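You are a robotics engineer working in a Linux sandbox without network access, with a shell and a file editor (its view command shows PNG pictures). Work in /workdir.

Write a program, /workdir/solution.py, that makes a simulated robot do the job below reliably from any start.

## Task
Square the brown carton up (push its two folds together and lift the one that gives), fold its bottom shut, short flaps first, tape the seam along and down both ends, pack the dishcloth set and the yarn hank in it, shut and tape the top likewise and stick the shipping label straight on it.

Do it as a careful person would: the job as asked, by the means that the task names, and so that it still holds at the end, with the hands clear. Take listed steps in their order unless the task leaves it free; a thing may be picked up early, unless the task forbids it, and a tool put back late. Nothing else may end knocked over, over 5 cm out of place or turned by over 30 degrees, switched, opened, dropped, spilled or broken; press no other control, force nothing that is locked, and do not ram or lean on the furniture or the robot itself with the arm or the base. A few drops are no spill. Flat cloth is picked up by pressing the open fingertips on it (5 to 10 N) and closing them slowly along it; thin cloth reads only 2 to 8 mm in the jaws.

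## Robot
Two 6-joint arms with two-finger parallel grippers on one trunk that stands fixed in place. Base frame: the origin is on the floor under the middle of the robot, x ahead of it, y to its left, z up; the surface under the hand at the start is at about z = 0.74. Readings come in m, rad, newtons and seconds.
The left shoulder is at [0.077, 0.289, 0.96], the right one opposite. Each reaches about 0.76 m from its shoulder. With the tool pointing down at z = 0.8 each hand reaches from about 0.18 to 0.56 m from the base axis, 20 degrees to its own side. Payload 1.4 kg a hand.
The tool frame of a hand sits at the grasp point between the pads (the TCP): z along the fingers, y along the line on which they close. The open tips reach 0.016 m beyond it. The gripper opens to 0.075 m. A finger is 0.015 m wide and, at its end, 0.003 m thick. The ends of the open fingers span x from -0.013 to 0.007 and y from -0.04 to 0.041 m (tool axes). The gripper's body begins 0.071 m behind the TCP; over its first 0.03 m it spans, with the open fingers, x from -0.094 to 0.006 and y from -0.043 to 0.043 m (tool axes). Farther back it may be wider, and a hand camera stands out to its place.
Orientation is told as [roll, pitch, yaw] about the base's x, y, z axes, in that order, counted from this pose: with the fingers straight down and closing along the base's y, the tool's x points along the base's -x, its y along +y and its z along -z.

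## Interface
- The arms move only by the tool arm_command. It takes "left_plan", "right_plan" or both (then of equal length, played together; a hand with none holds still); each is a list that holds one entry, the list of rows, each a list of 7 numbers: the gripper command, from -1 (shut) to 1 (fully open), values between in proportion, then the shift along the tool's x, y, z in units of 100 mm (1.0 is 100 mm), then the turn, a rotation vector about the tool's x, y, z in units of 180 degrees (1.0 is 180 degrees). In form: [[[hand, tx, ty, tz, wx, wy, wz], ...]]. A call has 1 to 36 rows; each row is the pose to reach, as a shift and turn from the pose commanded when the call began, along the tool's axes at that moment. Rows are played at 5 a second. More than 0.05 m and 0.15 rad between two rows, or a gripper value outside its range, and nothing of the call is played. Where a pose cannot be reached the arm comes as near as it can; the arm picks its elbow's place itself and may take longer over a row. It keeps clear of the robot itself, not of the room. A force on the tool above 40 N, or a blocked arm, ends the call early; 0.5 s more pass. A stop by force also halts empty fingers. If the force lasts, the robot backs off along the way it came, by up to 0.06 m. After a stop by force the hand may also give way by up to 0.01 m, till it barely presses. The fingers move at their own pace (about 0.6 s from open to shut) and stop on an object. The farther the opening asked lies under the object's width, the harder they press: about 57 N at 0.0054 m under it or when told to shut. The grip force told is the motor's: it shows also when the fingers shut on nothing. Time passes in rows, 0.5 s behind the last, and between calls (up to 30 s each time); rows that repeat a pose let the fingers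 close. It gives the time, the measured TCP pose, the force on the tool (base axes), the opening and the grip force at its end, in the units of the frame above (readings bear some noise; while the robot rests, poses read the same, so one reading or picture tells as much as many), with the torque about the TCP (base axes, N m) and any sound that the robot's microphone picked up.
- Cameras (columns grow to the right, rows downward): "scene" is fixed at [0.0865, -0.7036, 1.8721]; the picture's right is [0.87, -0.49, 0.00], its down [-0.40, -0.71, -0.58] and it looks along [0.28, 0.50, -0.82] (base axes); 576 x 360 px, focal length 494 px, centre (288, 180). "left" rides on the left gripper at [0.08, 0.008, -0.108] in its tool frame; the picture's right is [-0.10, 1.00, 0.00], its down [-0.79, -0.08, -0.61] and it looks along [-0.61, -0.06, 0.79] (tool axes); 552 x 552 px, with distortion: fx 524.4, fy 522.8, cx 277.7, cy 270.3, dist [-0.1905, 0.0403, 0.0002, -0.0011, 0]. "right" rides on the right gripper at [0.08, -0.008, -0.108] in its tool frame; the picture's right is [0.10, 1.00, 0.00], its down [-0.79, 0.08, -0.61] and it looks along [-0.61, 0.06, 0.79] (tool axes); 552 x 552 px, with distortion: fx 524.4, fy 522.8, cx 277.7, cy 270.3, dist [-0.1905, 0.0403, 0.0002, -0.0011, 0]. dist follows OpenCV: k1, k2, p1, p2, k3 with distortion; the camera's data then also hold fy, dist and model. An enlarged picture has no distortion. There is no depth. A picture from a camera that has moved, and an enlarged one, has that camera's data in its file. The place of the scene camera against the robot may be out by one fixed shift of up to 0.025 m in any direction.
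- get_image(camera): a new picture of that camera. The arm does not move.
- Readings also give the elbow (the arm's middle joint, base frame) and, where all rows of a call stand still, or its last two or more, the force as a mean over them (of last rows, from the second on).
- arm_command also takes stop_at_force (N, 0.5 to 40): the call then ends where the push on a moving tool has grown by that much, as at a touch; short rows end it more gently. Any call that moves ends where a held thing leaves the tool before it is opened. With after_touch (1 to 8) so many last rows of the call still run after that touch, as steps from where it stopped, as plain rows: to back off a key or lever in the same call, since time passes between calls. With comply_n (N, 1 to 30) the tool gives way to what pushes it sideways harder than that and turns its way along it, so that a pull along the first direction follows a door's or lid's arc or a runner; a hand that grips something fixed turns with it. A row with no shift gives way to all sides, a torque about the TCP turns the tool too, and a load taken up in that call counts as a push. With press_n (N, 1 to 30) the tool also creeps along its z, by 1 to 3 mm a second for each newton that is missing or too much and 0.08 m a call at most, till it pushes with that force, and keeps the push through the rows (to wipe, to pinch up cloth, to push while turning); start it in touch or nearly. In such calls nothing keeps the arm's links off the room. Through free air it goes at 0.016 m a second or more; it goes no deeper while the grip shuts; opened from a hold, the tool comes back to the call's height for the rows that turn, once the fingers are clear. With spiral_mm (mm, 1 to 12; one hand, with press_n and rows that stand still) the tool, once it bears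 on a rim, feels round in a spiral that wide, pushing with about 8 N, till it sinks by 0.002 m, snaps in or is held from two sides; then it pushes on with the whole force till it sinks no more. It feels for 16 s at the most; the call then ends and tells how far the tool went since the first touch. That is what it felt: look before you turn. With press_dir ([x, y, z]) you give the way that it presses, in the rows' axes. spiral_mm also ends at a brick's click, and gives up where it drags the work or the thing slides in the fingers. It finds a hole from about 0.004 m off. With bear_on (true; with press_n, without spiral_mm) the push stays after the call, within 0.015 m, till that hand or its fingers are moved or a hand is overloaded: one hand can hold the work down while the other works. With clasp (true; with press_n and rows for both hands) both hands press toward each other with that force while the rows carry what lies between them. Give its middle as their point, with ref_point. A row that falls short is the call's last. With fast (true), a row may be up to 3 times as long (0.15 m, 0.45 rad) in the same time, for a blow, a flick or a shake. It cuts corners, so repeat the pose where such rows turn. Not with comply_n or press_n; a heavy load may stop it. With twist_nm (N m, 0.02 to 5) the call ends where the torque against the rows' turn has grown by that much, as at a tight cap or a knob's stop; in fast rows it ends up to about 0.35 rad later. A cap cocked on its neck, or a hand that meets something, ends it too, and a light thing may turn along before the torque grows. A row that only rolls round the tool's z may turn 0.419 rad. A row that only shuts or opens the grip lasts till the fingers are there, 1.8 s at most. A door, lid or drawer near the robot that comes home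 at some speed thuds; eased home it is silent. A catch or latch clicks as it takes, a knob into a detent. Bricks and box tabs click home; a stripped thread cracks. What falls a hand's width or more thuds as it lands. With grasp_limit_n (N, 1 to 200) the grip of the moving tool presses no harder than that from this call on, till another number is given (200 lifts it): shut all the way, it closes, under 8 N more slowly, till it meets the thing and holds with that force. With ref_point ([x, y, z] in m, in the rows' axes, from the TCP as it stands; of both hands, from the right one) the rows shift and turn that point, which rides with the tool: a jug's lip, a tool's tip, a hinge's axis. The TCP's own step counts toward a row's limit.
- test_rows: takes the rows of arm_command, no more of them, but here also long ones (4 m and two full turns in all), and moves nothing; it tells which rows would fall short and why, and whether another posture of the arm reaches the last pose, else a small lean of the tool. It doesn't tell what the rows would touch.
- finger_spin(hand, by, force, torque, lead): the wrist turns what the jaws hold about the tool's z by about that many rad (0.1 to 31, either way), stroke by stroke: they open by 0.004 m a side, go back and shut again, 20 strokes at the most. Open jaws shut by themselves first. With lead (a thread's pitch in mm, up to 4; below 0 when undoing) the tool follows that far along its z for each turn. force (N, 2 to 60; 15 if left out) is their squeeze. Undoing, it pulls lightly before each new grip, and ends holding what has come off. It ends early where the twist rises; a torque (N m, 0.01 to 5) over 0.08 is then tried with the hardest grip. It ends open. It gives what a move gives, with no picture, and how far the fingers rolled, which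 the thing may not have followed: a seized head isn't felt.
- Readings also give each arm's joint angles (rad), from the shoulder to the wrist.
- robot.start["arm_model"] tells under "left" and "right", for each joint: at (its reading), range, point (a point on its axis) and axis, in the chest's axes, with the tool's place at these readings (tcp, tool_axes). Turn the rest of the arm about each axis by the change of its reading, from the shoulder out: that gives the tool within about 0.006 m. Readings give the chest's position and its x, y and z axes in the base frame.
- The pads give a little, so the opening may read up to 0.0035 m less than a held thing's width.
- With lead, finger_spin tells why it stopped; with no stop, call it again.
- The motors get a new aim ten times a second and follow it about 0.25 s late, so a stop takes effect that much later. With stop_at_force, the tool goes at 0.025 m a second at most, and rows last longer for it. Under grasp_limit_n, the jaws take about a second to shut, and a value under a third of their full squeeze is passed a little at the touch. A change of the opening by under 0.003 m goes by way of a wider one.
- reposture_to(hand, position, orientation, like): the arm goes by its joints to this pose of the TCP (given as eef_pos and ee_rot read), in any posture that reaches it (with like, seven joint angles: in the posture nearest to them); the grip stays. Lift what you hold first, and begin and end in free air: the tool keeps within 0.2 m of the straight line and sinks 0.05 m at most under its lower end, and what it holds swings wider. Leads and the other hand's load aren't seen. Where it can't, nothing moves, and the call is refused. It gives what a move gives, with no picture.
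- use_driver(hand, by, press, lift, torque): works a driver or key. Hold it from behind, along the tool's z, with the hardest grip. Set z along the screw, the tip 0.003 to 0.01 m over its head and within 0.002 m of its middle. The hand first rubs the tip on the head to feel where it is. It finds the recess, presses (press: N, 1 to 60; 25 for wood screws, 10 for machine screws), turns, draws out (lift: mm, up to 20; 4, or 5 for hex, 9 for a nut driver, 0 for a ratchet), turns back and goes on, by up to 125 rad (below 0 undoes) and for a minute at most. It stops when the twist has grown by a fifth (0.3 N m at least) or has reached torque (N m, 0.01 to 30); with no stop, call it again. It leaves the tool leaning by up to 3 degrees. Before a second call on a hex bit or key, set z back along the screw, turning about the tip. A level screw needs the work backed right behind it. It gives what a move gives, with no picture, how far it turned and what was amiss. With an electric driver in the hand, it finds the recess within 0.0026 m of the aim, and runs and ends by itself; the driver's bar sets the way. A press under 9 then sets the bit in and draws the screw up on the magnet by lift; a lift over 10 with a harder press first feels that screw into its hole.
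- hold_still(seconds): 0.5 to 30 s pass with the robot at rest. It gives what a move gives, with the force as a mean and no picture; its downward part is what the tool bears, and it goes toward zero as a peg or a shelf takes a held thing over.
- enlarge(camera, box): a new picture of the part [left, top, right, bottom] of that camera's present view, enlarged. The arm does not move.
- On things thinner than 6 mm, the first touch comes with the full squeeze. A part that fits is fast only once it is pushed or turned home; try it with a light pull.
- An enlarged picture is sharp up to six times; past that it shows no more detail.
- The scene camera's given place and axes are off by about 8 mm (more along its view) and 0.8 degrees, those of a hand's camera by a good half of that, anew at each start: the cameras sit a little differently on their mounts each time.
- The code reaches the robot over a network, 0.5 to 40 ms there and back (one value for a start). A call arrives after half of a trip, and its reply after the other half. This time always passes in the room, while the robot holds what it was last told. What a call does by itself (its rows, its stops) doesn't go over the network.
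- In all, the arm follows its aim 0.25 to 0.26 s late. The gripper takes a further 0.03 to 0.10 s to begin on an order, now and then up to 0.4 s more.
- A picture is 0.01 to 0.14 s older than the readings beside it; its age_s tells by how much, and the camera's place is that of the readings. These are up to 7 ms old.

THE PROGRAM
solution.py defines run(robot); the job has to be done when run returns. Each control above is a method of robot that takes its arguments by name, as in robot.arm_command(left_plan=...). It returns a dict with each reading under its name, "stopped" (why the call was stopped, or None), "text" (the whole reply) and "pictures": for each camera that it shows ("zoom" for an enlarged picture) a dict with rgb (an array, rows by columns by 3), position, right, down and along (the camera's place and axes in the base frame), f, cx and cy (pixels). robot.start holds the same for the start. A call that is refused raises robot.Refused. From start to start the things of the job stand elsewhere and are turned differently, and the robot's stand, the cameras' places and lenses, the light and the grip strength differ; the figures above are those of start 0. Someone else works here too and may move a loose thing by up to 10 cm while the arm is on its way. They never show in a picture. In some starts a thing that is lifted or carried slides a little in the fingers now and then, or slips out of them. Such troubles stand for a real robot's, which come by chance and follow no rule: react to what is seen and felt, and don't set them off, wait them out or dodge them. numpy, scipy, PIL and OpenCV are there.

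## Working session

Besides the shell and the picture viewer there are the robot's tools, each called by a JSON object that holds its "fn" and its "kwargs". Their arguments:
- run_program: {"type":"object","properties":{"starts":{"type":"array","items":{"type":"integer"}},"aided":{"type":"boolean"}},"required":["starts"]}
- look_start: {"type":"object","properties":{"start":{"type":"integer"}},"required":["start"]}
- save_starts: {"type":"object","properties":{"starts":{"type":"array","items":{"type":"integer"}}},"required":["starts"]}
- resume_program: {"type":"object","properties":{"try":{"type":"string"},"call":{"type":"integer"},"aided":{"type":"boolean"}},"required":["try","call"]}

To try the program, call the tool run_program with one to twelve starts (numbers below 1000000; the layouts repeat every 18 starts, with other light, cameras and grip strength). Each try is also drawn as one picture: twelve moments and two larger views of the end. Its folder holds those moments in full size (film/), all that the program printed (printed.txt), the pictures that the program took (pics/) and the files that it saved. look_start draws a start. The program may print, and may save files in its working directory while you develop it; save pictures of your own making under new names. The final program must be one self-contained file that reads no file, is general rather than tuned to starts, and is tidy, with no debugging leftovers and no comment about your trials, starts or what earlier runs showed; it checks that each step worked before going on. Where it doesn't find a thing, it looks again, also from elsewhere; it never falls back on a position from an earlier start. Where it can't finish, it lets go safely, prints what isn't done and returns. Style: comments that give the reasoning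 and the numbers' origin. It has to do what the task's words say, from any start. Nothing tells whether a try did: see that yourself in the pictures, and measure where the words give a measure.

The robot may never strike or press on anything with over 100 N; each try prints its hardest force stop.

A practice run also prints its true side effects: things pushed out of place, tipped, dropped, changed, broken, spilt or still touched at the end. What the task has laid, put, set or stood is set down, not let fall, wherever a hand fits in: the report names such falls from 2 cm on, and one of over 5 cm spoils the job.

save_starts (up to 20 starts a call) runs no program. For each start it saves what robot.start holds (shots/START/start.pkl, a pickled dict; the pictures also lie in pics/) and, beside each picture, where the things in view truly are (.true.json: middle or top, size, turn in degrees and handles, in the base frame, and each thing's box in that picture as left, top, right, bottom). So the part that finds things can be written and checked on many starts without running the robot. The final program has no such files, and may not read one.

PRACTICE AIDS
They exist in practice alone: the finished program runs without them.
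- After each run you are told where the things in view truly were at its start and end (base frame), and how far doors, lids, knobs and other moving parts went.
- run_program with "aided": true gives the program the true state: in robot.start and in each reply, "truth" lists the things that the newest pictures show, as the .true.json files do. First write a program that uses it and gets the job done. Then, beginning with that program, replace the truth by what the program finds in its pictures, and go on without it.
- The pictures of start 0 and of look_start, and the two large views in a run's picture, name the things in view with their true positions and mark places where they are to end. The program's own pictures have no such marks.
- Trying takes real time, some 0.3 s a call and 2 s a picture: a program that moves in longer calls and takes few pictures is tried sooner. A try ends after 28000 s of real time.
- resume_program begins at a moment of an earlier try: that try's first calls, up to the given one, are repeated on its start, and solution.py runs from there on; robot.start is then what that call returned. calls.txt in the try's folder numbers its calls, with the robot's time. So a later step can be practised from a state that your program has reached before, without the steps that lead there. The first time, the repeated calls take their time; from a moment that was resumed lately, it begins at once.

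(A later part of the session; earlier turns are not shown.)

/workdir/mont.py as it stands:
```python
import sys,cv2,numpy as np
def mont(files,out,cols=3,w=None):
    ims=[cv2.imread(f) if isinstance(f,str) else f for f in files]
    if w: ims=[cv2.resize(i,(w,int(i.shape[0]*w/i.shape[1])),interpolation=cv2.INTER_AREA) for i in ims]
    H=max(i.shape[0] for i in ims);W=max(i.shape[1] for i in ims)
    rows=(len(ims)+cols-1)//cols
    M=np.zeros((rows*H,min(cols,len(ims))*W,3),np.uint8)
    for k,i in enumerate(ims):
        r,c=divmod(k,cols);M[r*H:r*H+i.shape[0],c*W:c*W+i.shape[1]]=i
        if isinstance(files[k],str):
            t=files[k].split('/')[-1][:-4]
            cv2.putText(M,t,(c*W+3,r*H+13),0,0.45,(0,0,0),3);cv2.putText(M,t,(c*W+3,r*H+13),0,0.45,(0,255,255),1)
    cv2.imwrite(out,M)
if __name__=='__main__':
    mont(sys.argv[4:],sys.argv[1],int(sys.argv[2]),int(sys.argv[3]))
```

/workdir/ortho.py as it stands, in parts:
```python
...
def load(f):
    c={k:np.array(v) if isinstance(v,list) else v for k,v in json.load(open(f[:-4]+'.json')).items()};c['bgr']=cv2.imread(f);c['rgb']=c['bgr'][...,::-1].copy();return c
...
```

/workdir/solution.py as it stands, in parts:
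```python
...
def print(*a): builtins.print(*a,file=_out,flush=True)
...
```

View /workdir/v/a.png

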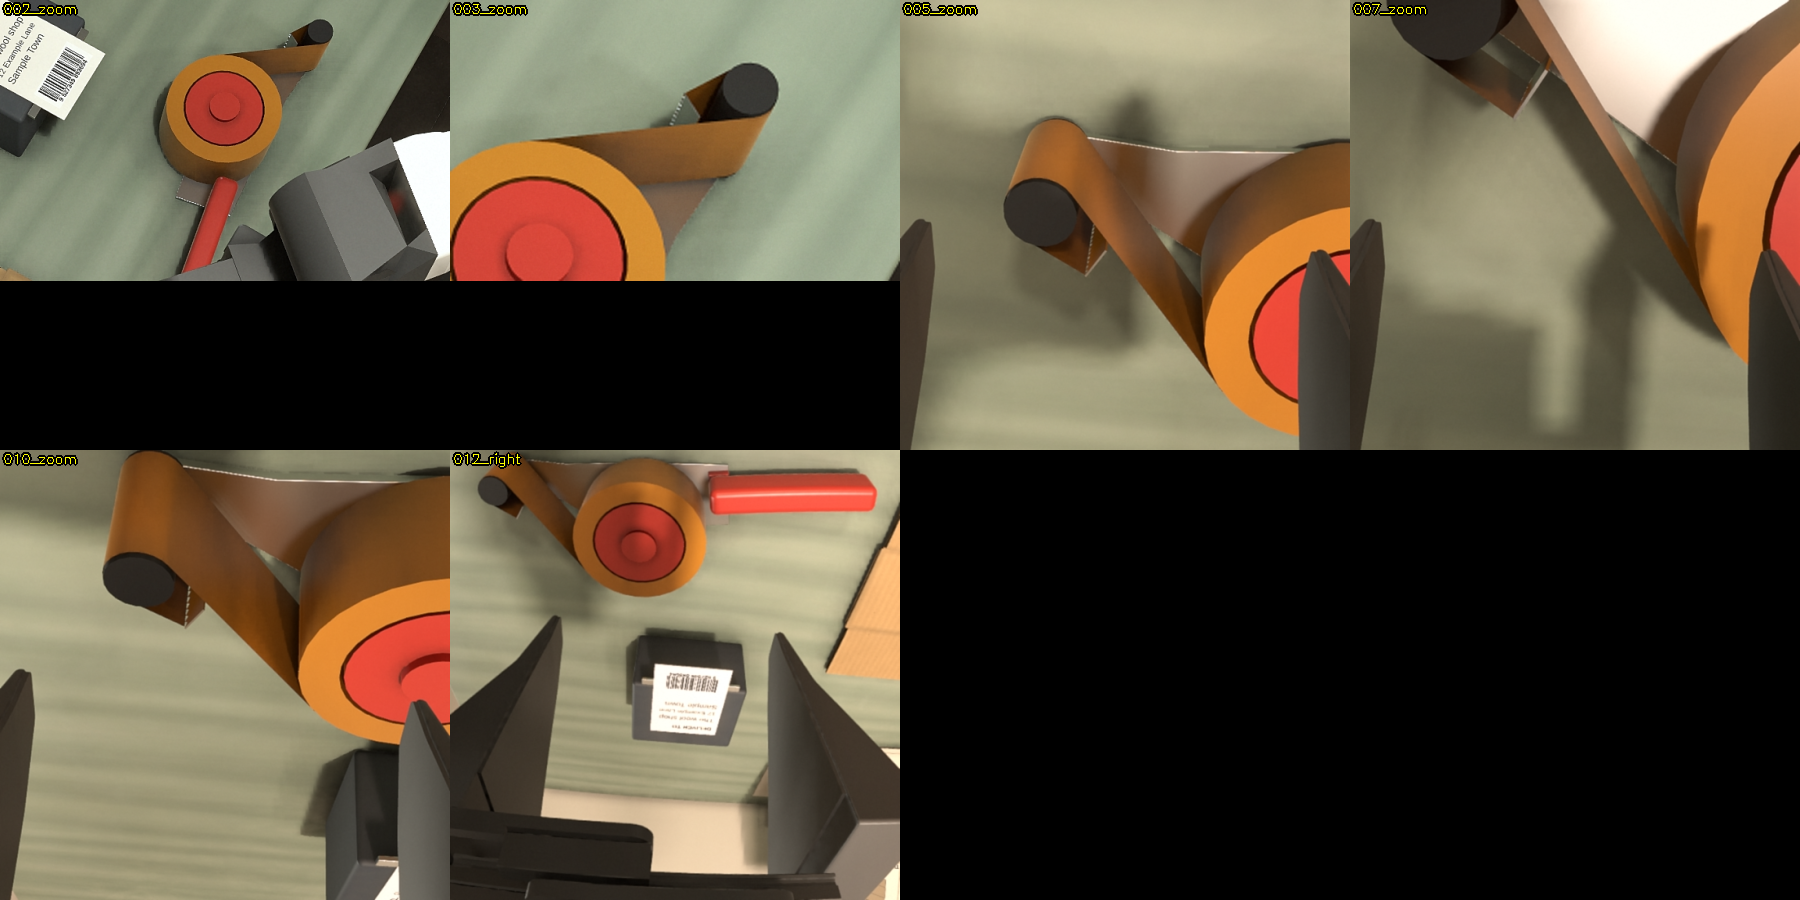

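View /workdir/v/b.png

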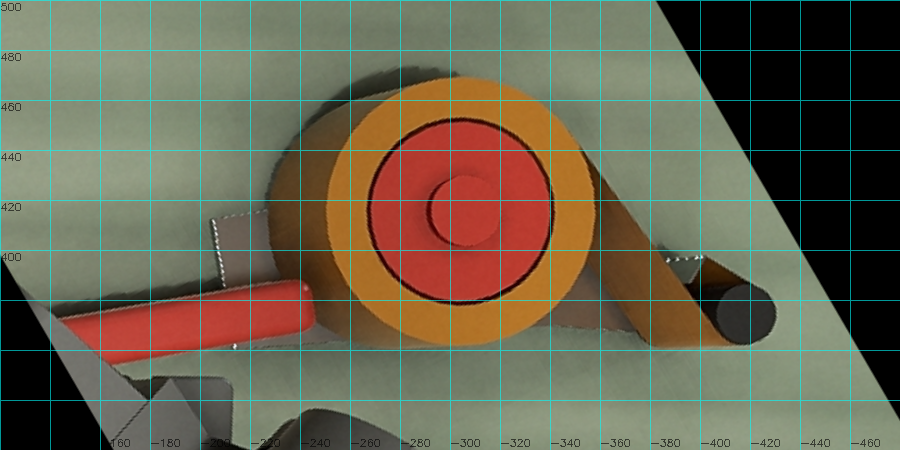

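```bash
cd /workdir && ls && cat src/x0.py && cat xb.py pr.sh last.sh && ls exp runs
```

```text
exp
last.sh
mont.py
ortho.py
pics
pr.sh
runs
shots
solution.py
src
start0
v
xb.py
# exploration library (development only)
import numpy as np, cv2, pickle
from scipy.spatial.transform import Rotation as Rot
np.set_printoptions(precision=4,suppress=True,linewidth=200)
DOWN=np.diag([-1.,1,-1]); TZ=0.74
rad=np.radians; deg=np.degrees
def Rx(a): c,s=np.cos(a),np.sin(a); return np.array([[1,0,0],[0,c,-s],[0,s,c]])
def Ry(a): c,s=np.cos(a),np.sin(a); return np.array([[c,0,s],[0,1,0],[-s,0,c]])
def Rz(a): c,s=np.cos(a),np.sin(a); return np.array([[c,-s,0],[s,c,0],[0,0,1]])
def V(*a): return np.array(a,float)
def unit(v): v=np.asarray(v,float); return v/np.linalg.norm(v)
def pose(p=(0,0,0),R=np.eye(3)):
    T=np.eye(4);T[:3,:3]=R;T[:3,3]=p;return T
def inv(T): return pose(-T[:3,:3].T@T[:3,3],T[:3,:3].T)
def ap(T,p): return np.asarray(p,float)@T[:3,:3].T+T[:3,3]
def rv(R): return Rot.from_matrix(R).as_rotvec()
def rm(v): return Rot.from_rotvec(v).as_matrix()
def frame(z,x=None,y=None):
    z=unit(z)
    if x is not None: x=unit(x-z*np.dot(x,z)); y=np.cross(z,x)
    else: y=unit(y-z*np.dot(y,z)); x=np.cross(y,z)
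    return np.column_stack([x,y,z])
def sh(T,d): T=T.copy();T[:3,3]+=d;return T
def blend(A,B,s): return pose(A[:3,3]*(1-s)+B[:3,3]*s,A[:3,:3]@rm(s*rv(A[:3,:3].T@B[:3,:3])))
SIDE={'left':1,'right':-1}
R0=np.array([[0,0,1.],[0,1,0],[-1,0,0]])
LO=V(-2.583,-1.536,0.035,-1.536,0.035,-2.059);HI=V(3.019,2.059,3.054,1.536,3.107,2.059)
def fk(h,q,pts=False):
    s=SIDE[h];R=Rz(-s*q[0]);p1=V(.06,.3*s,.96)+R@V(.02,0,0)
    R=R@Ry(q[1]);p2=p1+R@V(0,0,.264)
    R=R@Ry(q[2]-np.pi/2);p3=p2+R@V(.245,0,.06)
    R=R@Ry(q[3]);p4=p3+R@V(.074,0,0)
    R=R@Rz(s*(q[4]-np.pi/2))@Rx(-s*q[5])@R0
    T=pose(p4+R@V(.044,0,.1663),R)
    return (T,[p1,p2,p3,p4]) if pts else T
def ik(h,T):
    s=SIDE[h];W=ap(T,(-.044,0,-.1663))-V(.06,.3*s,.96)
    psi=np.arctan2(W[1],W[0]);M=Rz(-psi)@T[:3,:3]@R0.T
    a5=np.arcsin(np.clip(M[1,0],-1,1));th=np.arctan2(-M[2,0],M[0,0]);a6=np.arctan2(-M[1,2],M[1,1])
    if th<-2: th+=2*np.pi
    r=np.hypot(W[0],W[1])-.02-.074*np.cos(th);z=W[2]+.074*np.sin(th)
    l1,l2=.264,np.hypot(.245,.06);d=np.hypot(r,z)
    c=(d*d-l1*l1-l2*l2)/(2*l1*l2);e=np.arccos(np.clip(c,-1,1))
    q2=np.arctan2(r,z)-np.arctan2(l2*np.sin(e),l1+l2*np.cos(e));q3=e+np.arctan2(.06,.245)
    q=V(-s*psi,q2,q3,th-q2-q3+np.pi/2,np.pi/2+s*a5,-s*a6)
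    return q,min((q-LO).min(),(HI-q).min(),(l1+l2-d)*10)
KP=V(80,80,80,14,12,10);DEAD=V(6,11,10,7,9,9)/1000
class Bot:
    def __init__(s,robot,state=None):
        s.r=robot;s.last=robot.start;s.n=0;s.truth={};s.log=[]
        s.note(robot.start)
        if state: t=s.truth;s.__dict__.update(state);s.truth.update(t)
        else: s.cmd={h:s.at(h) for h in SIDE};s.g={h:1. for h in SIDE};s.mem={};s.aim=dict(s.cmd);s.f={h:np.zeros(3) for h in SIDE};s.lag={h:np.zeros(6) for h in SIDE}
    def note(s,r):
        if 'left_eef_pos' in r: s.last=r
        for t in r.get('truth') or []: s.truth[t['name'].replace('brown carton ','')]=t
        s.log.append((s.n,{k:v for k,v in r.items() if k!='pictures'},{h:T.copy() for h,T in getattr(s,'cmd',{}).items()}))
    def call(s,name,**k):
        s.n+=1
        r=getattr(s.r,name)(**k);s.note(r);return r
    def save(s,name):
        s.call('hold_still',seconds=0.5)
        pickle.dump({k:getattr(s,k) for k in 'cmd g n truth mem aim f lag'.split()},open(f'ck_{name}.pkl','wb'));print('CK',name,s.n)
    def end(s): pickle.dump(s.log,open('log.pkl','wb'))
    def at(s,h): return pose(s.last[h+'_eef_pos'],Rot.from_euler('xyz',s.last[h+'_ee_rot']).as_matrix()@DOWN)
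    def F(s,h): return V(*s.last[h+'_force'])
    def rep(s,h,tag=''):
        T=s.at(h);C=s.aim[h]
        print(s.n,tag,h[0],'p',T[:3,3],'err mm',((T-C)[:3,3]*1e3).round(1),'deg',deg(rv(T[:3,:3]@C[:3,:3].T)).round(1),'F',s.F(h),'w',s.last[h+'_gripper_width'],s.last['stopped'] or '',*[l for l in s.last['text'].split('\n') if 'sound' in l or 'heard' in l or 'short' in l])
    def jump(s,h,T):
        q,m=ik(h,T)
        if m<0: print('unreachable',h,q,m);return False
        try: s.call('reposture_to',hand=h,position=T[:3,3].tolist(),orientation=Rot.from_matrix(T[:3,:3]@DOWN).as_euler('xyz').tolist())
        except s.r.Refused as e: print('refused',e);return False
        s.aim[h]=s.cmd[h]=T.copy();s.f[h]=np.zeros(3);return True
    def go(s,left=None,right=None,gl=None,gr=None,fl=None,fr=None,v=0.03,w=0.12,hold=0,**k):
        P={h:([p] if isinstance(p,np.ndarray) and p.ndim==2 else list(p)) for h,p in(('left',left),('right',right)) if p is not None}
        n=max([len(p) for p in P.values()]+[1]);Fs={}
        for h,g,f in(('left',gl,fl),('right',gr,fr)):
            if g is not None: s.g[h]=g
            if h not in P and (g is not None or f is not None):
                P[h]=[s.aim[h]]*n
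                if f is None: f=s.f[h]
            if h in P: Fs[h]=np.broadcast_to(np.zeros(3) if f is None else np.asarray(f,float),(n,3))
        rows={h:[] for h in P};cur={h:(s.aim[h],s.f[h]) for h in P}
        for i in range(n):
            m=max(max(np.linalg.norm((P[h][i]-cur[h][0])[:3,3])/v,np.linalg.norm(rv(cur[h][0][:3,:3].T@P[h][i][:3,:3]))/w,np.linalg.norm(Fs[h][i]-cur[h][1])/4) for h in P)
            m=max(1,int(np.ceil(m-1e-6)))
            for h in P: rows[h]+=[(blend(cur[h][0],P[h][i],(j+1)/m),cur[h][1]+(Fs[h][i]-cur[h][1])*(j+1)/m) for j in range(m)];cur[h]=(P[h][i],Fs[h][i])
        C={}
        for h in P:
            rows[h]+=[cur[h]]*hold;C[h]=[];q0=ik(h,s.aim[h])[0];bad=None
            for T,f in rows[h]:
                q,m=ik(h,T)
                if m<0: bad=q,m
                s.lag[h]=np.clip(s.lag[h]+(q-q0)/0.006,-1,1);q0=q
                C[h].append(fk(h,np.clip(q+DEAD*s.lag[h]+jac(h,q)[:3].T@f/KP,LO+.002,HI-.002)))
            if bad: print('WARN unreachable',h,*bad)
        i=0
        while i<len(rows[h]):
            pv={h:C[h][i-1] if i else s.cmd[h] for h in P}
            if any(np.linalg.norm((C[h][i]-pv[h])[:3,3])>.048 or np.linalg.norm(rv(C[h][i][:3,:3].T@pv[h][:3,:3]))>.145 for h in P):
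                for h in P: C[h].insert(i,blend(pv[h],C[h][i],.5));rows[h].insert(i,rows[h][i])
            else: i+=1
        N=len(rows[h])
        for a in range(0,N,36):
            pl={}
            for h in P:
                I=inv(s.cmd[h]);pl[h+'_plan']=[[[float(s.g[h]),*((I@T)[:3,3]*10).tolist(),*(rv((I@T)[:3,:3])/np.pi).tolist()] for T in C[h][a:a+36]]]
            r=s.call('arm_command',**pl,**k)
            for h in P: s.cmd[h]=C[h][a:a+36][-1];s.aim[h],s.f[h]=rows[h][a:a+36][-1]
            if r['stopped']:
                print('STOP',s.n,r['stopped'])
                for h in P: s.aim[h]=s.cmd[h]=s.at(h);s.f[h]=np.zeros(3)
                break
        return r
    def pic(s,c): return s.call('get_image',camera=c)['pictures'][c]
    def zoom(s,p,size,cam='scene'):
        c=s.mem['scene'];d=np.asarray(p)-c['position'];z=d@c['along'];u=c['cx']+c['f']*(d@c['right'])/z;v=c['cy']+c['f']*(d@c['down'])/z
        hh=min(180,c['f']*size/2/z);hw=hh*1.6;u=np.clip(u,hw,576-hw);v=np.clip(v,hh,360-hh)
        return s.call('enlarge',camera='scene',box=[int(u-hw),int(v-hh),int(u+hw),int(v+hh)])['pictures']['zoom']
    def angles(s):
        t=s.truth;c=t.get('brown carton',{})
        print('  carton',c.get('centre'),c.get('yaw'),c.get('tilt'),'wall',[t.get(k+' wall',{}).get('now') for k in('left','right')],*[(e,[t.get(f'{k} {e} flap',{}).get('now') for k in('left','right','front','back')]) for e in('bottom','top')])
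def begin(robot):
    b=Bot(robot,STATE)
    if not STATE: b.mem['scene']={k:v for k,v in robot.start['pictures']['scene'].items() if k!='rgb'}
    return b
def tool(p,yaw=0,pitch=0,spin=0,roll=0):
    """fingers down, leaned outward by pitch along heading yaw, spun about own axis (degrees)"""
    return pose(p,Rz(rad(yaw))@Ry(-rad(pitch))@Rx(rad(roll))@Rz(rad(spin))@DOWN)
STATE=None
def jac(h,q):
    T=fk(h,q);J=np.zeros((6,6))
    for j in range(6):
        d=q.copy();d[j]+=1e-5;U=fk(h,d);J[:3,j]=(U-T)[:3,3]/1e-5;D=U[:3,:3]@T[:3,:3].T;J[3:,j]=V(D[2,1],D[0,2],D[1,0])/1e-5
    return J
def tip(p,**k):
    return tool(p,**k)@pose((0.003,0,-0.016))
def reach(h,T,margin=0.15):
    """lean the tool away from the shoulder about its tip till it is reachable"""
    p=ap(T,(-.003,0,.016));d=p-V(.06,.3*SIDE[h],0);ax=unit(V(d[1],-d[0],0))
    for a in range(0,70,2):
        R=rm(ax*rad(a));U=pose(p+R@(T[:3,3]-p),R@T[:3,:3])
        if ik(h,U)[1]>margin: return U
    return T
import sys,base64
src=open('src/x0.py').read()
if len(sys.argv)>2: src+="STATE=pickle.loads(__import__('base64').b64decode(%r))\n"%base64.b64encode(open(sys.argv[2],'rb').read())
src+="import builtins\n_out=open('out.txt','w')\ndef print(*a): builtins.print(*a,file=_out,flush=True)\n"
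src+=open(sys.argv[1]).read()
src+="\ndef run(robot):\n    b=begin(robot)\n    try: main(b)\n    finally: b.end()\n"
open('solution.py','w').write(src)
#!/bin/bash
R=${RUN:-$(ls -d runs/* | sort -V | tail -1)}
cat $R/out.txt
#!/bin/bash
# montage of pictures of the latest run: last.sh cols width [pattern]
R=${RUN:-$(ls -d runs/* | sort -V | tail -1)}
python3 mont.py v/a.png ${1:-3} ${2:-0} $(ls $R/pics/*.png | grep -v '/000_' | grep -E "${3:-.}" | sort -V)
exp:
e1.py
e2.py
e3.py
e4.py

runs:
002_start5
003_start4
004_start4
005_start5
006_start5
007_start10
008_start10
009_start10
010_start4
011_start4
012_start4
013_start4
014_start4
015_start4
```

View /workdir/start0/pics/000_scene.png

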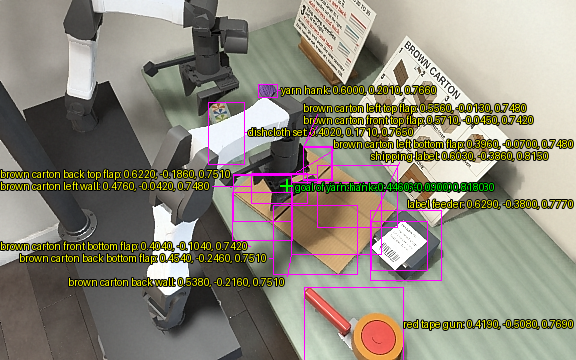

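```bash
cd /workdir && cat exp/e3.py && echo ------- && cat exp/e4.py && cat ortho.py mont.py && cat shots/4/pics/000_scene.true.json | python3 -c "
import json,sys
d=json.load(sys.stdin)
for t in (d if isinstance(d,list) else d.get('things',d)): print(t)
"
```

```text
def tip(p,**k):
    T=tool(p,**k);return T@pose((0.003,0,-0.016))
def main(b):
    rng=np.random.default_rng(0)
    b.go(gr=-1,gl=-1)
    for i in range(14):
        while 1:
            Ts=[tool((rng.uniform(.3,.55),s*rng.uniform(.15,.35),rng.uniform(.88,1.0)),rng.uniform(-30,30),rng.uniform(0,50),rng.uniform(-40,40),rng.uniform(-30,30)) for s in(1,-1)]
            if ik('left',Ts[0])[1]>.1 and ik('right',Ts[1])[1]>.1: break
        b.go(*Ts,v=[0.03,0.01][i%2],w=[.12,.05][i%2],hold=2)
    L=lambda d:tip(V(0.33,0.35,TZ)+d,roll=-20,pitch=20)
    R=lambda d:tip(V(0.50,-0.15,TZ)+d,roll=20,pitch=20)
    b.go(L(V(0,0,.15)),R(V(0,0,.15)));b.go(L(V(0,0,.01)),R(V(0,0,.01)))
    for d in ((0,0,-.02),(0,0,-.05),(.02,0,-.05),(-.02,0,-.05),(0,0.02,-.05),(0,-.02,-.05),(0,0,0.02)):
        b.go(L(V(*d)),R(V(*d)),v=0.01,hold=6);b.rep('left',d);b.rep('right',d)
    r=b.go(right=R(V(0,0,-.03)),v=0.005,stop_at_force=5);b.rep('right');print(r['text'])
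    b.go(right=sh(b.cmd['right'],V(0,0,0.05)),hold=2);b.rep('right')
    b.go(right=sh(b.cmd['right'],V(0,0,-0.03)),hold=2);b.rep('right')
-------
def main(b):
    x=0.463;y0=0
    L=lambda y,z,r:tip((x,y+y0,TZ+z),roll=-r)
    R=lambda y,z,r:tip((x-.005,y+y0,TZ+z),roll=r)
    def arc(a,r=.151,back=0): a=rad(a);return R(0.055-r*np.cos(a)-(.004+back)*np.sin(a),0.003+r*np.sin(a)-(.004+back)*np.cos(a),50)
    for a,f in ((14,26),(20,20),(28,14),(38,9),(50,5),(70,3),(90,2)):
        b.go(right=arc(a,.151-.01*a/90),v=0.007,fr=(0,f,0),fl=(0,-f,-2));b.rep('right',a);b.angles()
    b.save('b')
    b.go(right=[arc(a,.135) for a in (80,70,60,50)],v=0.01,fl=(0,0,-1));b.angles();b.zoom((x,0.1,0.8),0.4);b.angles()
    b.call('hold_still',seconds=3);b.angles()
    for top in (105,120):
        b.go(right=arc(70,.13));
        b.go(right=[arc(a,.12) for a in np.linspace(80,top,5)],v=0.01);b.angles();b.rep('right',top)
        b.go(right=[arc(a,.12) for a in np.linspace(top,60,5)],v=0.015);b.angles()
    b.zoom((x,0.1,0.8),0.4)
import json,cv2,numpy as np
def load(f):
    c={k:np.array(v) if isinstance(v,list) else v for k,v in json.load(open(f[:-4]+'.json')).items()};c['bgr']=cv2.imread(f);c['rgb']=c['bgr'][...,::-1].copy();return c
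def proj(c,P):
    d=np.asarray(P)-c['position'];z=d@c['along'];x=d@c['right']/z;y=d@c['down']/z
    if c.get('dist') is not None:
        k1,k2,p1,p2,k3=c['dist'];r=x*x+y*y;s=1+k1*r+k2*r*r;x,y=x*s+2*p1*x*y+p2*(r+2*x*x),y*s+p1*(r+2*y*y)+2*p2*x*y
    return np.stack([c['cx']+c['f']*x,c['cy']+c.get('fy',c['f'])*y],-1)
def ortho(c,x0,x1,y0,y1,z,res=.0005,grid=.02):
    X,Y=np.meshgrid(np.arange(x1,x0,-res),np.arange(y1,y0,-res),indexing='ij')
    uv=proj(c,np.stack([X,Y,X*0+z],-1)).astype(np.float32);o=cv2.remap(c['bgr'],uv[...,0],uv[...,1],1)
    if grid:
      g=o.copy()
      for x in np.arange(x1,x0,-grid): r=int(round((x1-x)/res));cv2.line(g,(0,r),(9999,r),(255,255,0));cv2.putText(g,'%d'%round(x*1e3),(0,r+10),0,.35,(0,0,0))
      for y in np.arange(y1,y0,-grid): r=int(round((y1-y)/res));cv2.line(g,(r,0),(r,9999),(255,255,0));cv2.putText(g,'%d'%round(y*1e3),(r,o.shape[0]-4),0,.35,(0,0,0))
      o=cv2.addWeighted(o,.4,g,.6,0)
    return o
import sys,cv2,numpy as np
def mont(files,out,cols=3,w=None):
    ims=[cv2.imread(f) if isinstance(f,str) else f for f in files]
    if w: ims=[cv2.resize(i,(w,int(i.shape[0]*w/i.shape[1])),interpolation=cv2.INTER_AREA) for i in ims]
    H=max(i.shape[0] for i in ims);W=max(i.shape[1] for i in ims)
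    rows=(len(ims)+cols-1)//cols
    M=np.zeros((rows*H,min(cols,len(ims))*W,3),np.uint8)
    for k,i in enumerate(ims):
        r,c=divmod(k,cols);M[r*H:r*H+i.shape[0],c*W:c*W+i.shape[1]]=i
        if isinstance(files[k],str):
            t=files[k].split('/')[-1][:-4]
            cv2.putText(M,t,(c*W+3,r*H+13),0,0.45,(0,0,0),3);cv2.putText(M,t,(c*W+3,r*H+13),0,0.45,(0,255,255),1)
    cv2.imwrite(out,M)
if __name__=='__main__':
    mont(sys.argv[4:],sys.argv[1],int(sys.argv[2]),int(sys.argv[3]))
{'name': 'brown carton', 'centre': [0.463, 0.165, 0.742], 'size': [0.22, 0.101, 0.004], 'yaw': -90.0, 'tilt': 0, 'foot_top_z': [0.74, 0.743]}
{'name': 'dishcloth set', 'centre': [0.412, 0.483, 0.765], 'size': [0.19, 0.055, 0.05], 'yaw': -130.0, 'tilt': 0, 'foot_top_z': [0.74, 0.79], 'box': [211, 249, 264, 278]}
{'name': 'brown carton inside', 'top': [0.418, 0.165, 0.818], 'size': [0.208, 0.138], 'yaw': -90.0}
{'name': 'yarn hank', 'centre': [0.565, 0.487, 0.766], 'size': [0.188, 0.052, 0.052], 'yaw': -111.0, 'tilt': 0, 'foot_top_z': [0.74, 0.792], 'box': [184, 225, 225, 260]}
{'name': 'shipping label', 'centre': [0.588, -0.26, 0.815], 'size': [0.076, 0.114, 0.0], 'yaw': -90.0, 'tilt': 0, 'foot_top_z': [0.814, 0.816], 'box': [279, 68, 311, 96]}
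{'name': 'brown carton back bottom flap', 'centre': [0.374, 0.015, 0.751], 'handles': [[0.344, -0.021, 0.751]], 'moves': 'turns', 'axis': [0.0, -1.0, 0.0], 'pivot': [0.412, 0.015, 0.751], 'now': 0.0, 'shut_open': [90.0, 0.0], 'box': [285, 141, 316, 192]}
{'name': 'brown carton left bottom flap', 'centre': [0.378, 0.2, 0.748], 'handles': [[0.348, 0.176, 0.749]], 'moves': 'turns', 'axis': [0.0, -1.0, 0.03], 'pivot': [0.416, 0.2, 0.748], 'now': 0.0, 'shut_open': [90.0, 0.0], 'box': [269, 184, 299, 219]}
{'name': 'brown carton front bottom flap', 'centre': [0.374, 0.165, 0.742], 'handles': [[0.344, 0.201, 0.742]], 'moves': 'turns', 'axis': [0.0, 1.0, 0.0], 'pivot': [0.412, 0.165, 0.742], 'now': 0.0, 'shut_open': [90.0, 0.0], 'box': [284, 184, 301, 219]}
{'name': 'brown carton left wall', 'centre': [0.463, 0.2, 0.748], 'moves': 'turns', 'axis': [-1.0, 0.0, 0.0], 'pivot': [0.463, 0.125, 0.749], 'now': 2.0, 'shut_open': [90.0, 0.0], 'box': [246, 172, 284, 209]}
{'name': 'brown carton back wall', 'centre': [0.463, 0.015, 0.751], 'moves': 'turns', 'axis': [-1.0, 0.0, 0.0], 'pivot': [0.463, -0.095, 0.749], 'now': 178.0, 'shut_open': [90.0, 0.0], 'box': [264, 128, 311, 184]}
{'name': 'brown carton left top flap', 'centre': [0.548, 0.2, 0.748], 'handles': [[0.578, 0.2, 0.748]], 'moves': 'turns', 'axis': [0.0, 1.0, -0.03], 'pivot': [0.51, 0.2, 0.748], 'now': 0.0, 'shut_open': [90.0, 0.0], 'box': [231, 164, 264, 202]}
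{'name': 'brown carton front top flap', 'centre': [0.552, 0.165, 0.742], 'handles': [[0.582, 0.165, 0.742]], 'moves': 'turns', 'axis': [0.0, -1.0, 0.0], 'pivot': [0.514, 0.165, 0.742], 'now': 0.0, 'shut_open': [90.0, 0.0], 'box': [230, 163, 264, 193]}
{'name': 'brown carton back top flap', 'centre': [0.552, 0.015, 0.751], 'handles': [[0.582, 0.015, 0.751]], 'moves': 'turns', 'axis': [0.0, 1.0, 0.0], 'pivot': [0.514, 0.015, 0.751], 'now': 0.0, 'shut_open': [90.0, 0.0], 'box': [249, 121, 290, 171]}
{'name': 'red tape gun', 'centre': [0.397, -0.284, 0.769], 'size': [0.307, 0.125, 0.058], 'yaw': -80.0, 'tilt': 0, 'foot_top_z': [0.74, 0.798], 'handles': [[0.364, -0.195, 0.769]], 'box': [323, 73, 362, 130]}
```

```bash
cd /workdir && ls runs/014_start4 runs/014_start4/pics runs/014_start4/film v | head -120; cat runs/014_start4/out.txt
```

```text
runs/014_start4:
calls.txt
ck_sq.pkl
film
film.png
log.pkl
out.txt
pics
printed.txt
solution.py

runs/014_start4/film:
00_0s.png
01_5s.png
02_5s.png
03_11s.png
04_18s.png
05_24s.png
06_24s.png
07_32s.png
08_38s.png
09_46s.png
10_46s.png
11_49s.png

runs/014_start4/pics:
000_left.json
000_left.png
000_right.json
000_right.png
000_scene.json
000_scene.png
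031_zoom.json
031_zoom.png

v:
a.png
b.png
m0.png
m1.png
0.0013153982450154738 9.999999999998725e-05
9 14 r p [ 0.4517 -0.0907  0.7834] err mm [-8.3  3.8 -3.9] deg [-0.5  1.4 -0.2] F [ -1.2 -12.2   0.3] w 0.0 
  carton [0.463, 0.164, 0.742] -91.0 0 wall [11.5, None] ('bottom', [0.0, None, 0.1, 0.0]) ('top', [0.0, None, 0.0, 0.0])
10 25 r p [ 0.4532 -0.0885  0.8089] err mm [-6.8 -3.6 -5.5] deg [-1.2  1.3 -0.2] F [ 2.7 -7.1  0.3] w 0.0 
  carton [0.463, 0.164, 0.748] -91.0 3 wall [13.7, None] ('bottom', [0.0, None, 0.1, 0.0]) ('top', [0.0, None, 0.0, 0.0])
11 40 r p [ 0.4533 -0.0805  0.8461] err mm [ -6.7 -16.6  -1.3] deg [-3.8  1.4 -0.2] F [-4.5 -9.8  0.5] w 0.0 
  carton [0.463, 0.166, 0.76] -91.0 9 wall [13.3, None] ('bottom', [0.0, None, 0.1, 0.0]) ('top', [0.0, None, 0.0, 0.0])
12 60 r p [ 0.4469 -0.066   0.8752] err mm [-11.3 -40.8  -5.2] deg [-8.5  3.4 -0.6] F [ 3.9 -7.5  3.9] w 0.0 
  carton [0.461, 0.172, 0.768] -92.0 14 wall [13.8, None] ('bottom', [0.0, None, 0.0, 0.0]) ('top', [0.0, None, 0.0, 0.0])
13 90 r p [0.4556 0.0507 0.9038] err mm [-0.8  2.9  4.3] deg [ 0.3 -0.6  0.3] F [3.1 0.8 1.3] w 0.0 
  carton [0.463, 0.169, 0.744] -91.0 0 wall [89.8, None] ('bottom', [0.0, None, 0.1, 0.0]) ('top', [0.0, None, 0.1, 0.0])
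CK sq 14
16 110 r p [0.451  0.0967 0.883 ] err mm [-4.5  2.3  2.7] deg [0.2 0.6 0.5] F [-2.  -4.2  0.4] w 0.0 
  carton [0.471, 0.168, 0.75] -94.0 3 wall [113.9, None] ('bottom', [0.0, None, 1.1, 0.0]) ('top', [0.0, None, 0.1, 0.0])
  carton [0.478, 0.167, 0.748] -92.0 3 wall [44.2, None] ('bottom', [0.0, None, 1.1, 0.0]) ('top', [0.0, None, 0.1, 0.0])
  carton [0.478, 0.166, 0.748] -92.0 3 wall [44.2, None] ('bottom', [0.0, None, 1.1, 0.0]) ('top', [0.0, None, 0.1, 0.0])
  carton [0.474, 0.167, 0.749] -94.0 4 wall [96.1, None] ('bottom', [0.0, None, 1.0, 0.0]) ('top', [0.0, None, 0.1, 0.0])
20 130 r p [0.4508 0.1323 0.8616] err mm [-4.3 -3.3  6.2] deg [-0.5  1.1  0.1] F [-3.9 -7.3  1.4] w 0.0 
  carton [0.471, 0.167, 0.753] -95.0 5 wall [135.0, None] ('bottom', [0.0, None, 2.6, 0.0]) ('top', [3.2, None, 0.1, -0.6])
  carton [0.471, 0.161, 0.742] -95.0 0 wall [76.0, None] ('bottom', [0.0, None, 1.2, 0.0]) ('top', [1.1, None, 0.1, -0.6])
  carton [0.471, 0.161, 0.742] -95.0 0 wall [76.0, None] ('bottom', [0.0, None, 1.2, 0.0]) ('top', [1.1, None, 0.1, -0.6])
  carton [0.467, 0.165, 0.744] -97.0 1 wall [94.1, None] ('bottom', [0.0, None, 1.2, 0.0]) ('top', [1.1, None, 0.1, -0.6])
```

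View /workdir/runs/014_start4/film.png

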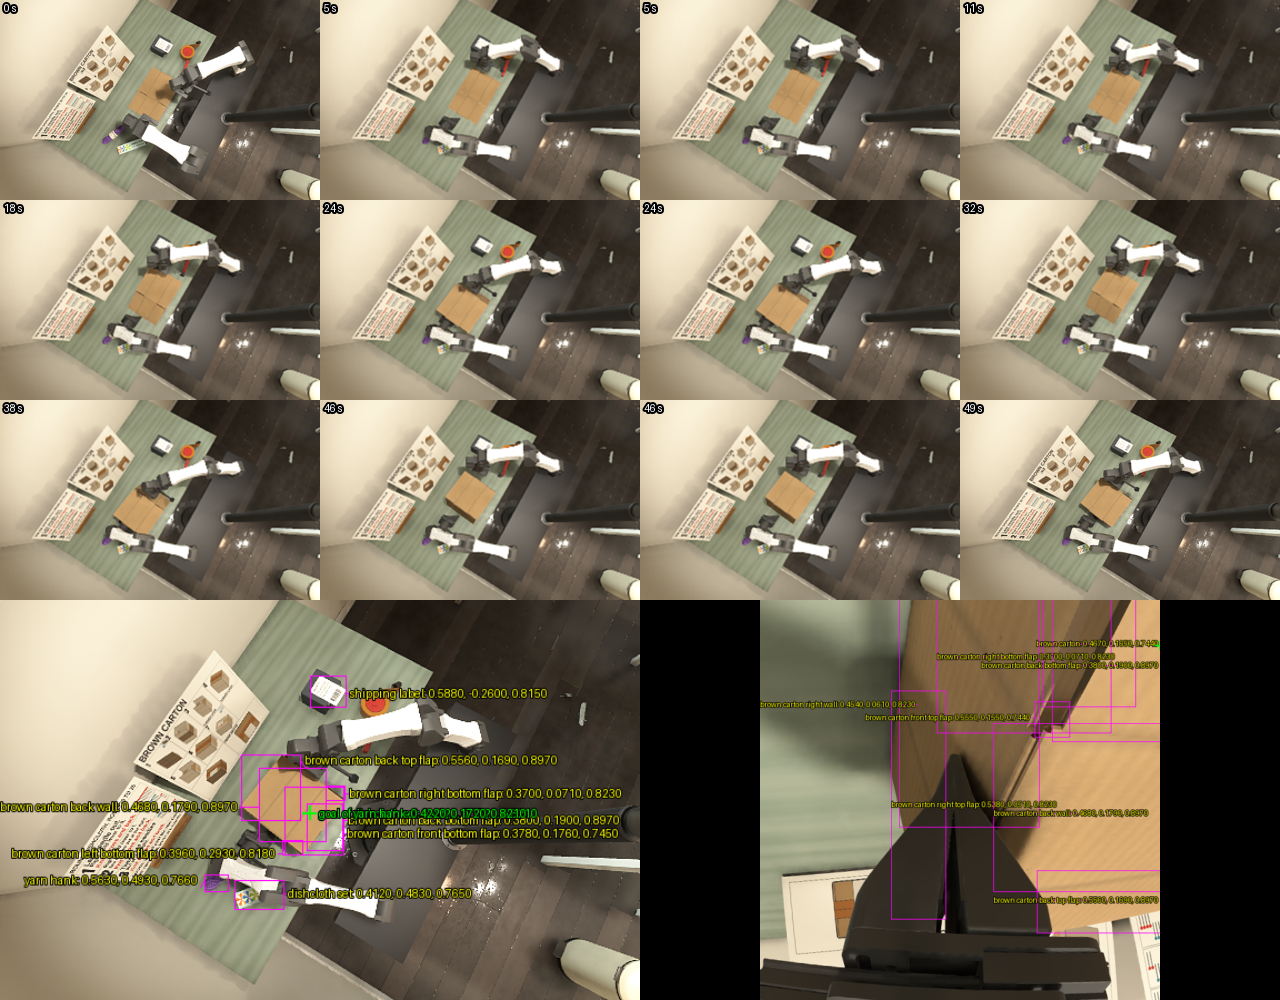

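```bash
cd /workdir && sed -n '/^import builtins/,$p' runs/010_start4/solution.py; echo ----; sed -n '/^import builtins/,$p' runs/014_start4/solution.py | cut -c1-300; echo; cat runs/014_start4/calls.txt | head -20; cat runs/014_start4/printed.txt; echo ---; sed -n '/^import builtins/,$p' runs/015_start4/solution.py | cut -c1-300; cat runs/015_start4/out.txt
```

```text
import builtins
_out=open('out.txt','w')
def print(*a): builtins.print(*a,file=_out,flush=True)
def main(b):
    x=0.463;y0=0
    b.go(gr=-1,gl=-1)
    L=lambda y,z,r:tip((x,y+y0,TZ+z),roll=-r)
    R=lambda y,z,r:tip((x,y+y0,TZ+z),roll=r)
    b.go(L(0.295,0.12,0),R(-.115,.12,0))
    for rl,rr,zl,zr in ((50,50,0,.005),(50,50,0,.007),(50,50,.002,.006),(50,50,0,.003)):
        y0=b.truth['brown carton']['centre'][1]-.165
        b.go(L(0.295,0.03,rl),R(-0.115,0.03,rr))
        b.go(L(0.295,0.002,rl),R(-0.115,0.002,rr),v=0.008,fl=(0,0,-2),fr=(0,0,-2))
        hl,hr=[(b.at(h)-b.aim[h])[2,3]+.002 for h in SIDE];print(hl,hr)
        b.go(L(0.292,hl+zl,rl),R(-0.112,hr+zr,rr),v=0.002)
        b.go(L(0.276,hl+zl,rl),R(-0.096,hr+zr,rr),v=0.003);b.rep('left');b.rep('right')
        for f,up in ((5,0),(8,0.01),(14,.015),(20,.015),(26,.015),(33,.015)):
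            b.go(right=R(-0.096,hr+zr+up,rr),v=.004,fl=(0,-f,0),fr=(0,f,0),hold=1);b.rep('right',(f,b.truth['left wall']['now'],b.truth['brown carton']['tilt']))
            if f==8:
                for h in SIDE: b.call('enlarge',camera=h,box=[200,150,350,300])
            if (b.at('right')-b.aim['right'])[1,3]>.025: break
        if b.truth['left wall']['now']>5: break
        b.go(right=R(-0.099,0.01,rr),fl=(0,0,0),fr=(0,0,0))
    b.zoom((x,0.05,0.8),0.4);b.save('a')

def run(robot):
    b=begin(robot)
    try: main(b)
    finally: b.end()
----
import builtins
_out=open('out.txt','w')
def print(*a): builtins.print(*a,file=_out,flush=True)
def main(b):
    x=0.463;y0=0
    b.go(gr=-1,gl=-1)
    L=lambda y,z,r=50:tip((x,y+y0,TZ+z),roll=-r)
    R=lambda y,z,r=0:reach('right',tip((x,y+y0,TZ+z),roll=r))
    def arc(a,r=.15): a=rad(a);return R(0.055-r*np.cos(a)-.004,r*np.sin(a)-.005)
    b.go(L(0.295,0.12,0),R(-.115,.12,0))
    b.go(L(0.295,0.03),R(-0.115,0.03))
    b.go(L(0.295,0.002),R(-0.115,0.002),v=0.008,fl=(0,0,-2),fr=(0,0,-2))
    hl,hr=[(b.at(h)-b.aim[h])[2,3]+.002 for h in SIDE];print(hl,hr)
    b.go(L(0.276,hl),R(-0.098,hr),v=0.003)
    for f,a in ((6,2),(14,8),(20,8)):
        b.go(right=arc(a),v=.004,fl=(0,-f,0),fr=(0,f,0),hold=1)
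    for a,f in ((14,16),(25,10),(40,6),(60,4),(90,3)):
        u=unit(V(0,.22+.15*np.cos(rad(a)),-.15*np.sin(rad(a))))
        b.go(right=arc(a),v=0.01,fr=f*u,fl=(0,-f*u[1],-1));b.rep('right',a);b.angles()
    b.save('sq')
    b.go(left=L(.276,.001,64))
    for top in (110,130):
        b.go(right=[arc(a,.14) for a in np.linspace(90,top,4)],v=.01,fr=(0,2,0));b.rep('right',top);b.angles()
        b.go(right=[arc(a,.14) for a in np.linspace(top,40,7)],v=.012);b.angles();b.call('hold_still',seconds=3);b.angles()
        b.go(right=[arc(a,.14) for a in np.linspace(40,90,4)],v=.012,fr=(0,3,-1));b.angles()
    b.zoom((x,0.15,0.8),0.4)

def run(robot):
    b=begin(robot)
    try: main(b)
    finally: b.end()

1 1.2 s arm_command
2 3.3 s arm_command
3 5.4 s arm_command
4 6.8 s arm_command
5 8.7 s arm_command
6 9.8 s arm_command
7 11.3 s arm_command
8 12.5 s arm_command
9 13.4 s arm_command
10 14.5 s arm_command
11 15.8 s arm_command
12 17.6 s arm_command
13 19.7 s arm_command
14 20.7 s hold_still
15 21.8 s arm_command
16 23.8 s arm_command
17 28.1 s arm_command
18 31.6 s hold_still
19 34.7 s arm_command
20 37.9 s arm_command
---
import builtins
_out=open('out.txt','w')
def print(*a): builtins.print(*a,file=_out,flush=True)
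def main(b):
    b.go(tool((.3,.3,.98)),tool((0.25,-0.05,0.98)))
    b.zoom((.397,-.284,.78),.26);b.zoom((.39,-.39,.78),.12)
    for T in (tool((0.33,-0.40,0.90),0,0),tool((0.42,-0.40,0.84),0,-12),tool((0.36,-0.5,0.82),0,0,0,55),tool((0.30,-0.40,0.9),0,25)):
        if b.jump('right',T):
            b.call('enlarge',camera='right',box=[120,60,420,360])
    for T in (tool((0.33,-0.29,1.0),0,10),):
        if b.jump('right',T): b.pic('right')

def run(robot):
    b=begin(robot)
    try: main(b)
    finally: b.end()
unreachable right [-0.774   1.4524  0.4515  2.0222  0.9449 -1.0401] -0.48616600431405876
```

```bash
cd /workdir && ./last.sh 3 520; ls runs/015_start4/pics
```

```text
000_left.json
000_left.png
000_right.json
000_right.png
000_scene.json
000_scene.png
002_zoom.json
002_zoom.png
003_zoom.json
003_zoom.png
005_zoom.json
005_zoom.png
007_zoom.json
007_zoom.png
010_zoom.json
010_zoom.png
012_right.json
012_right.png
```

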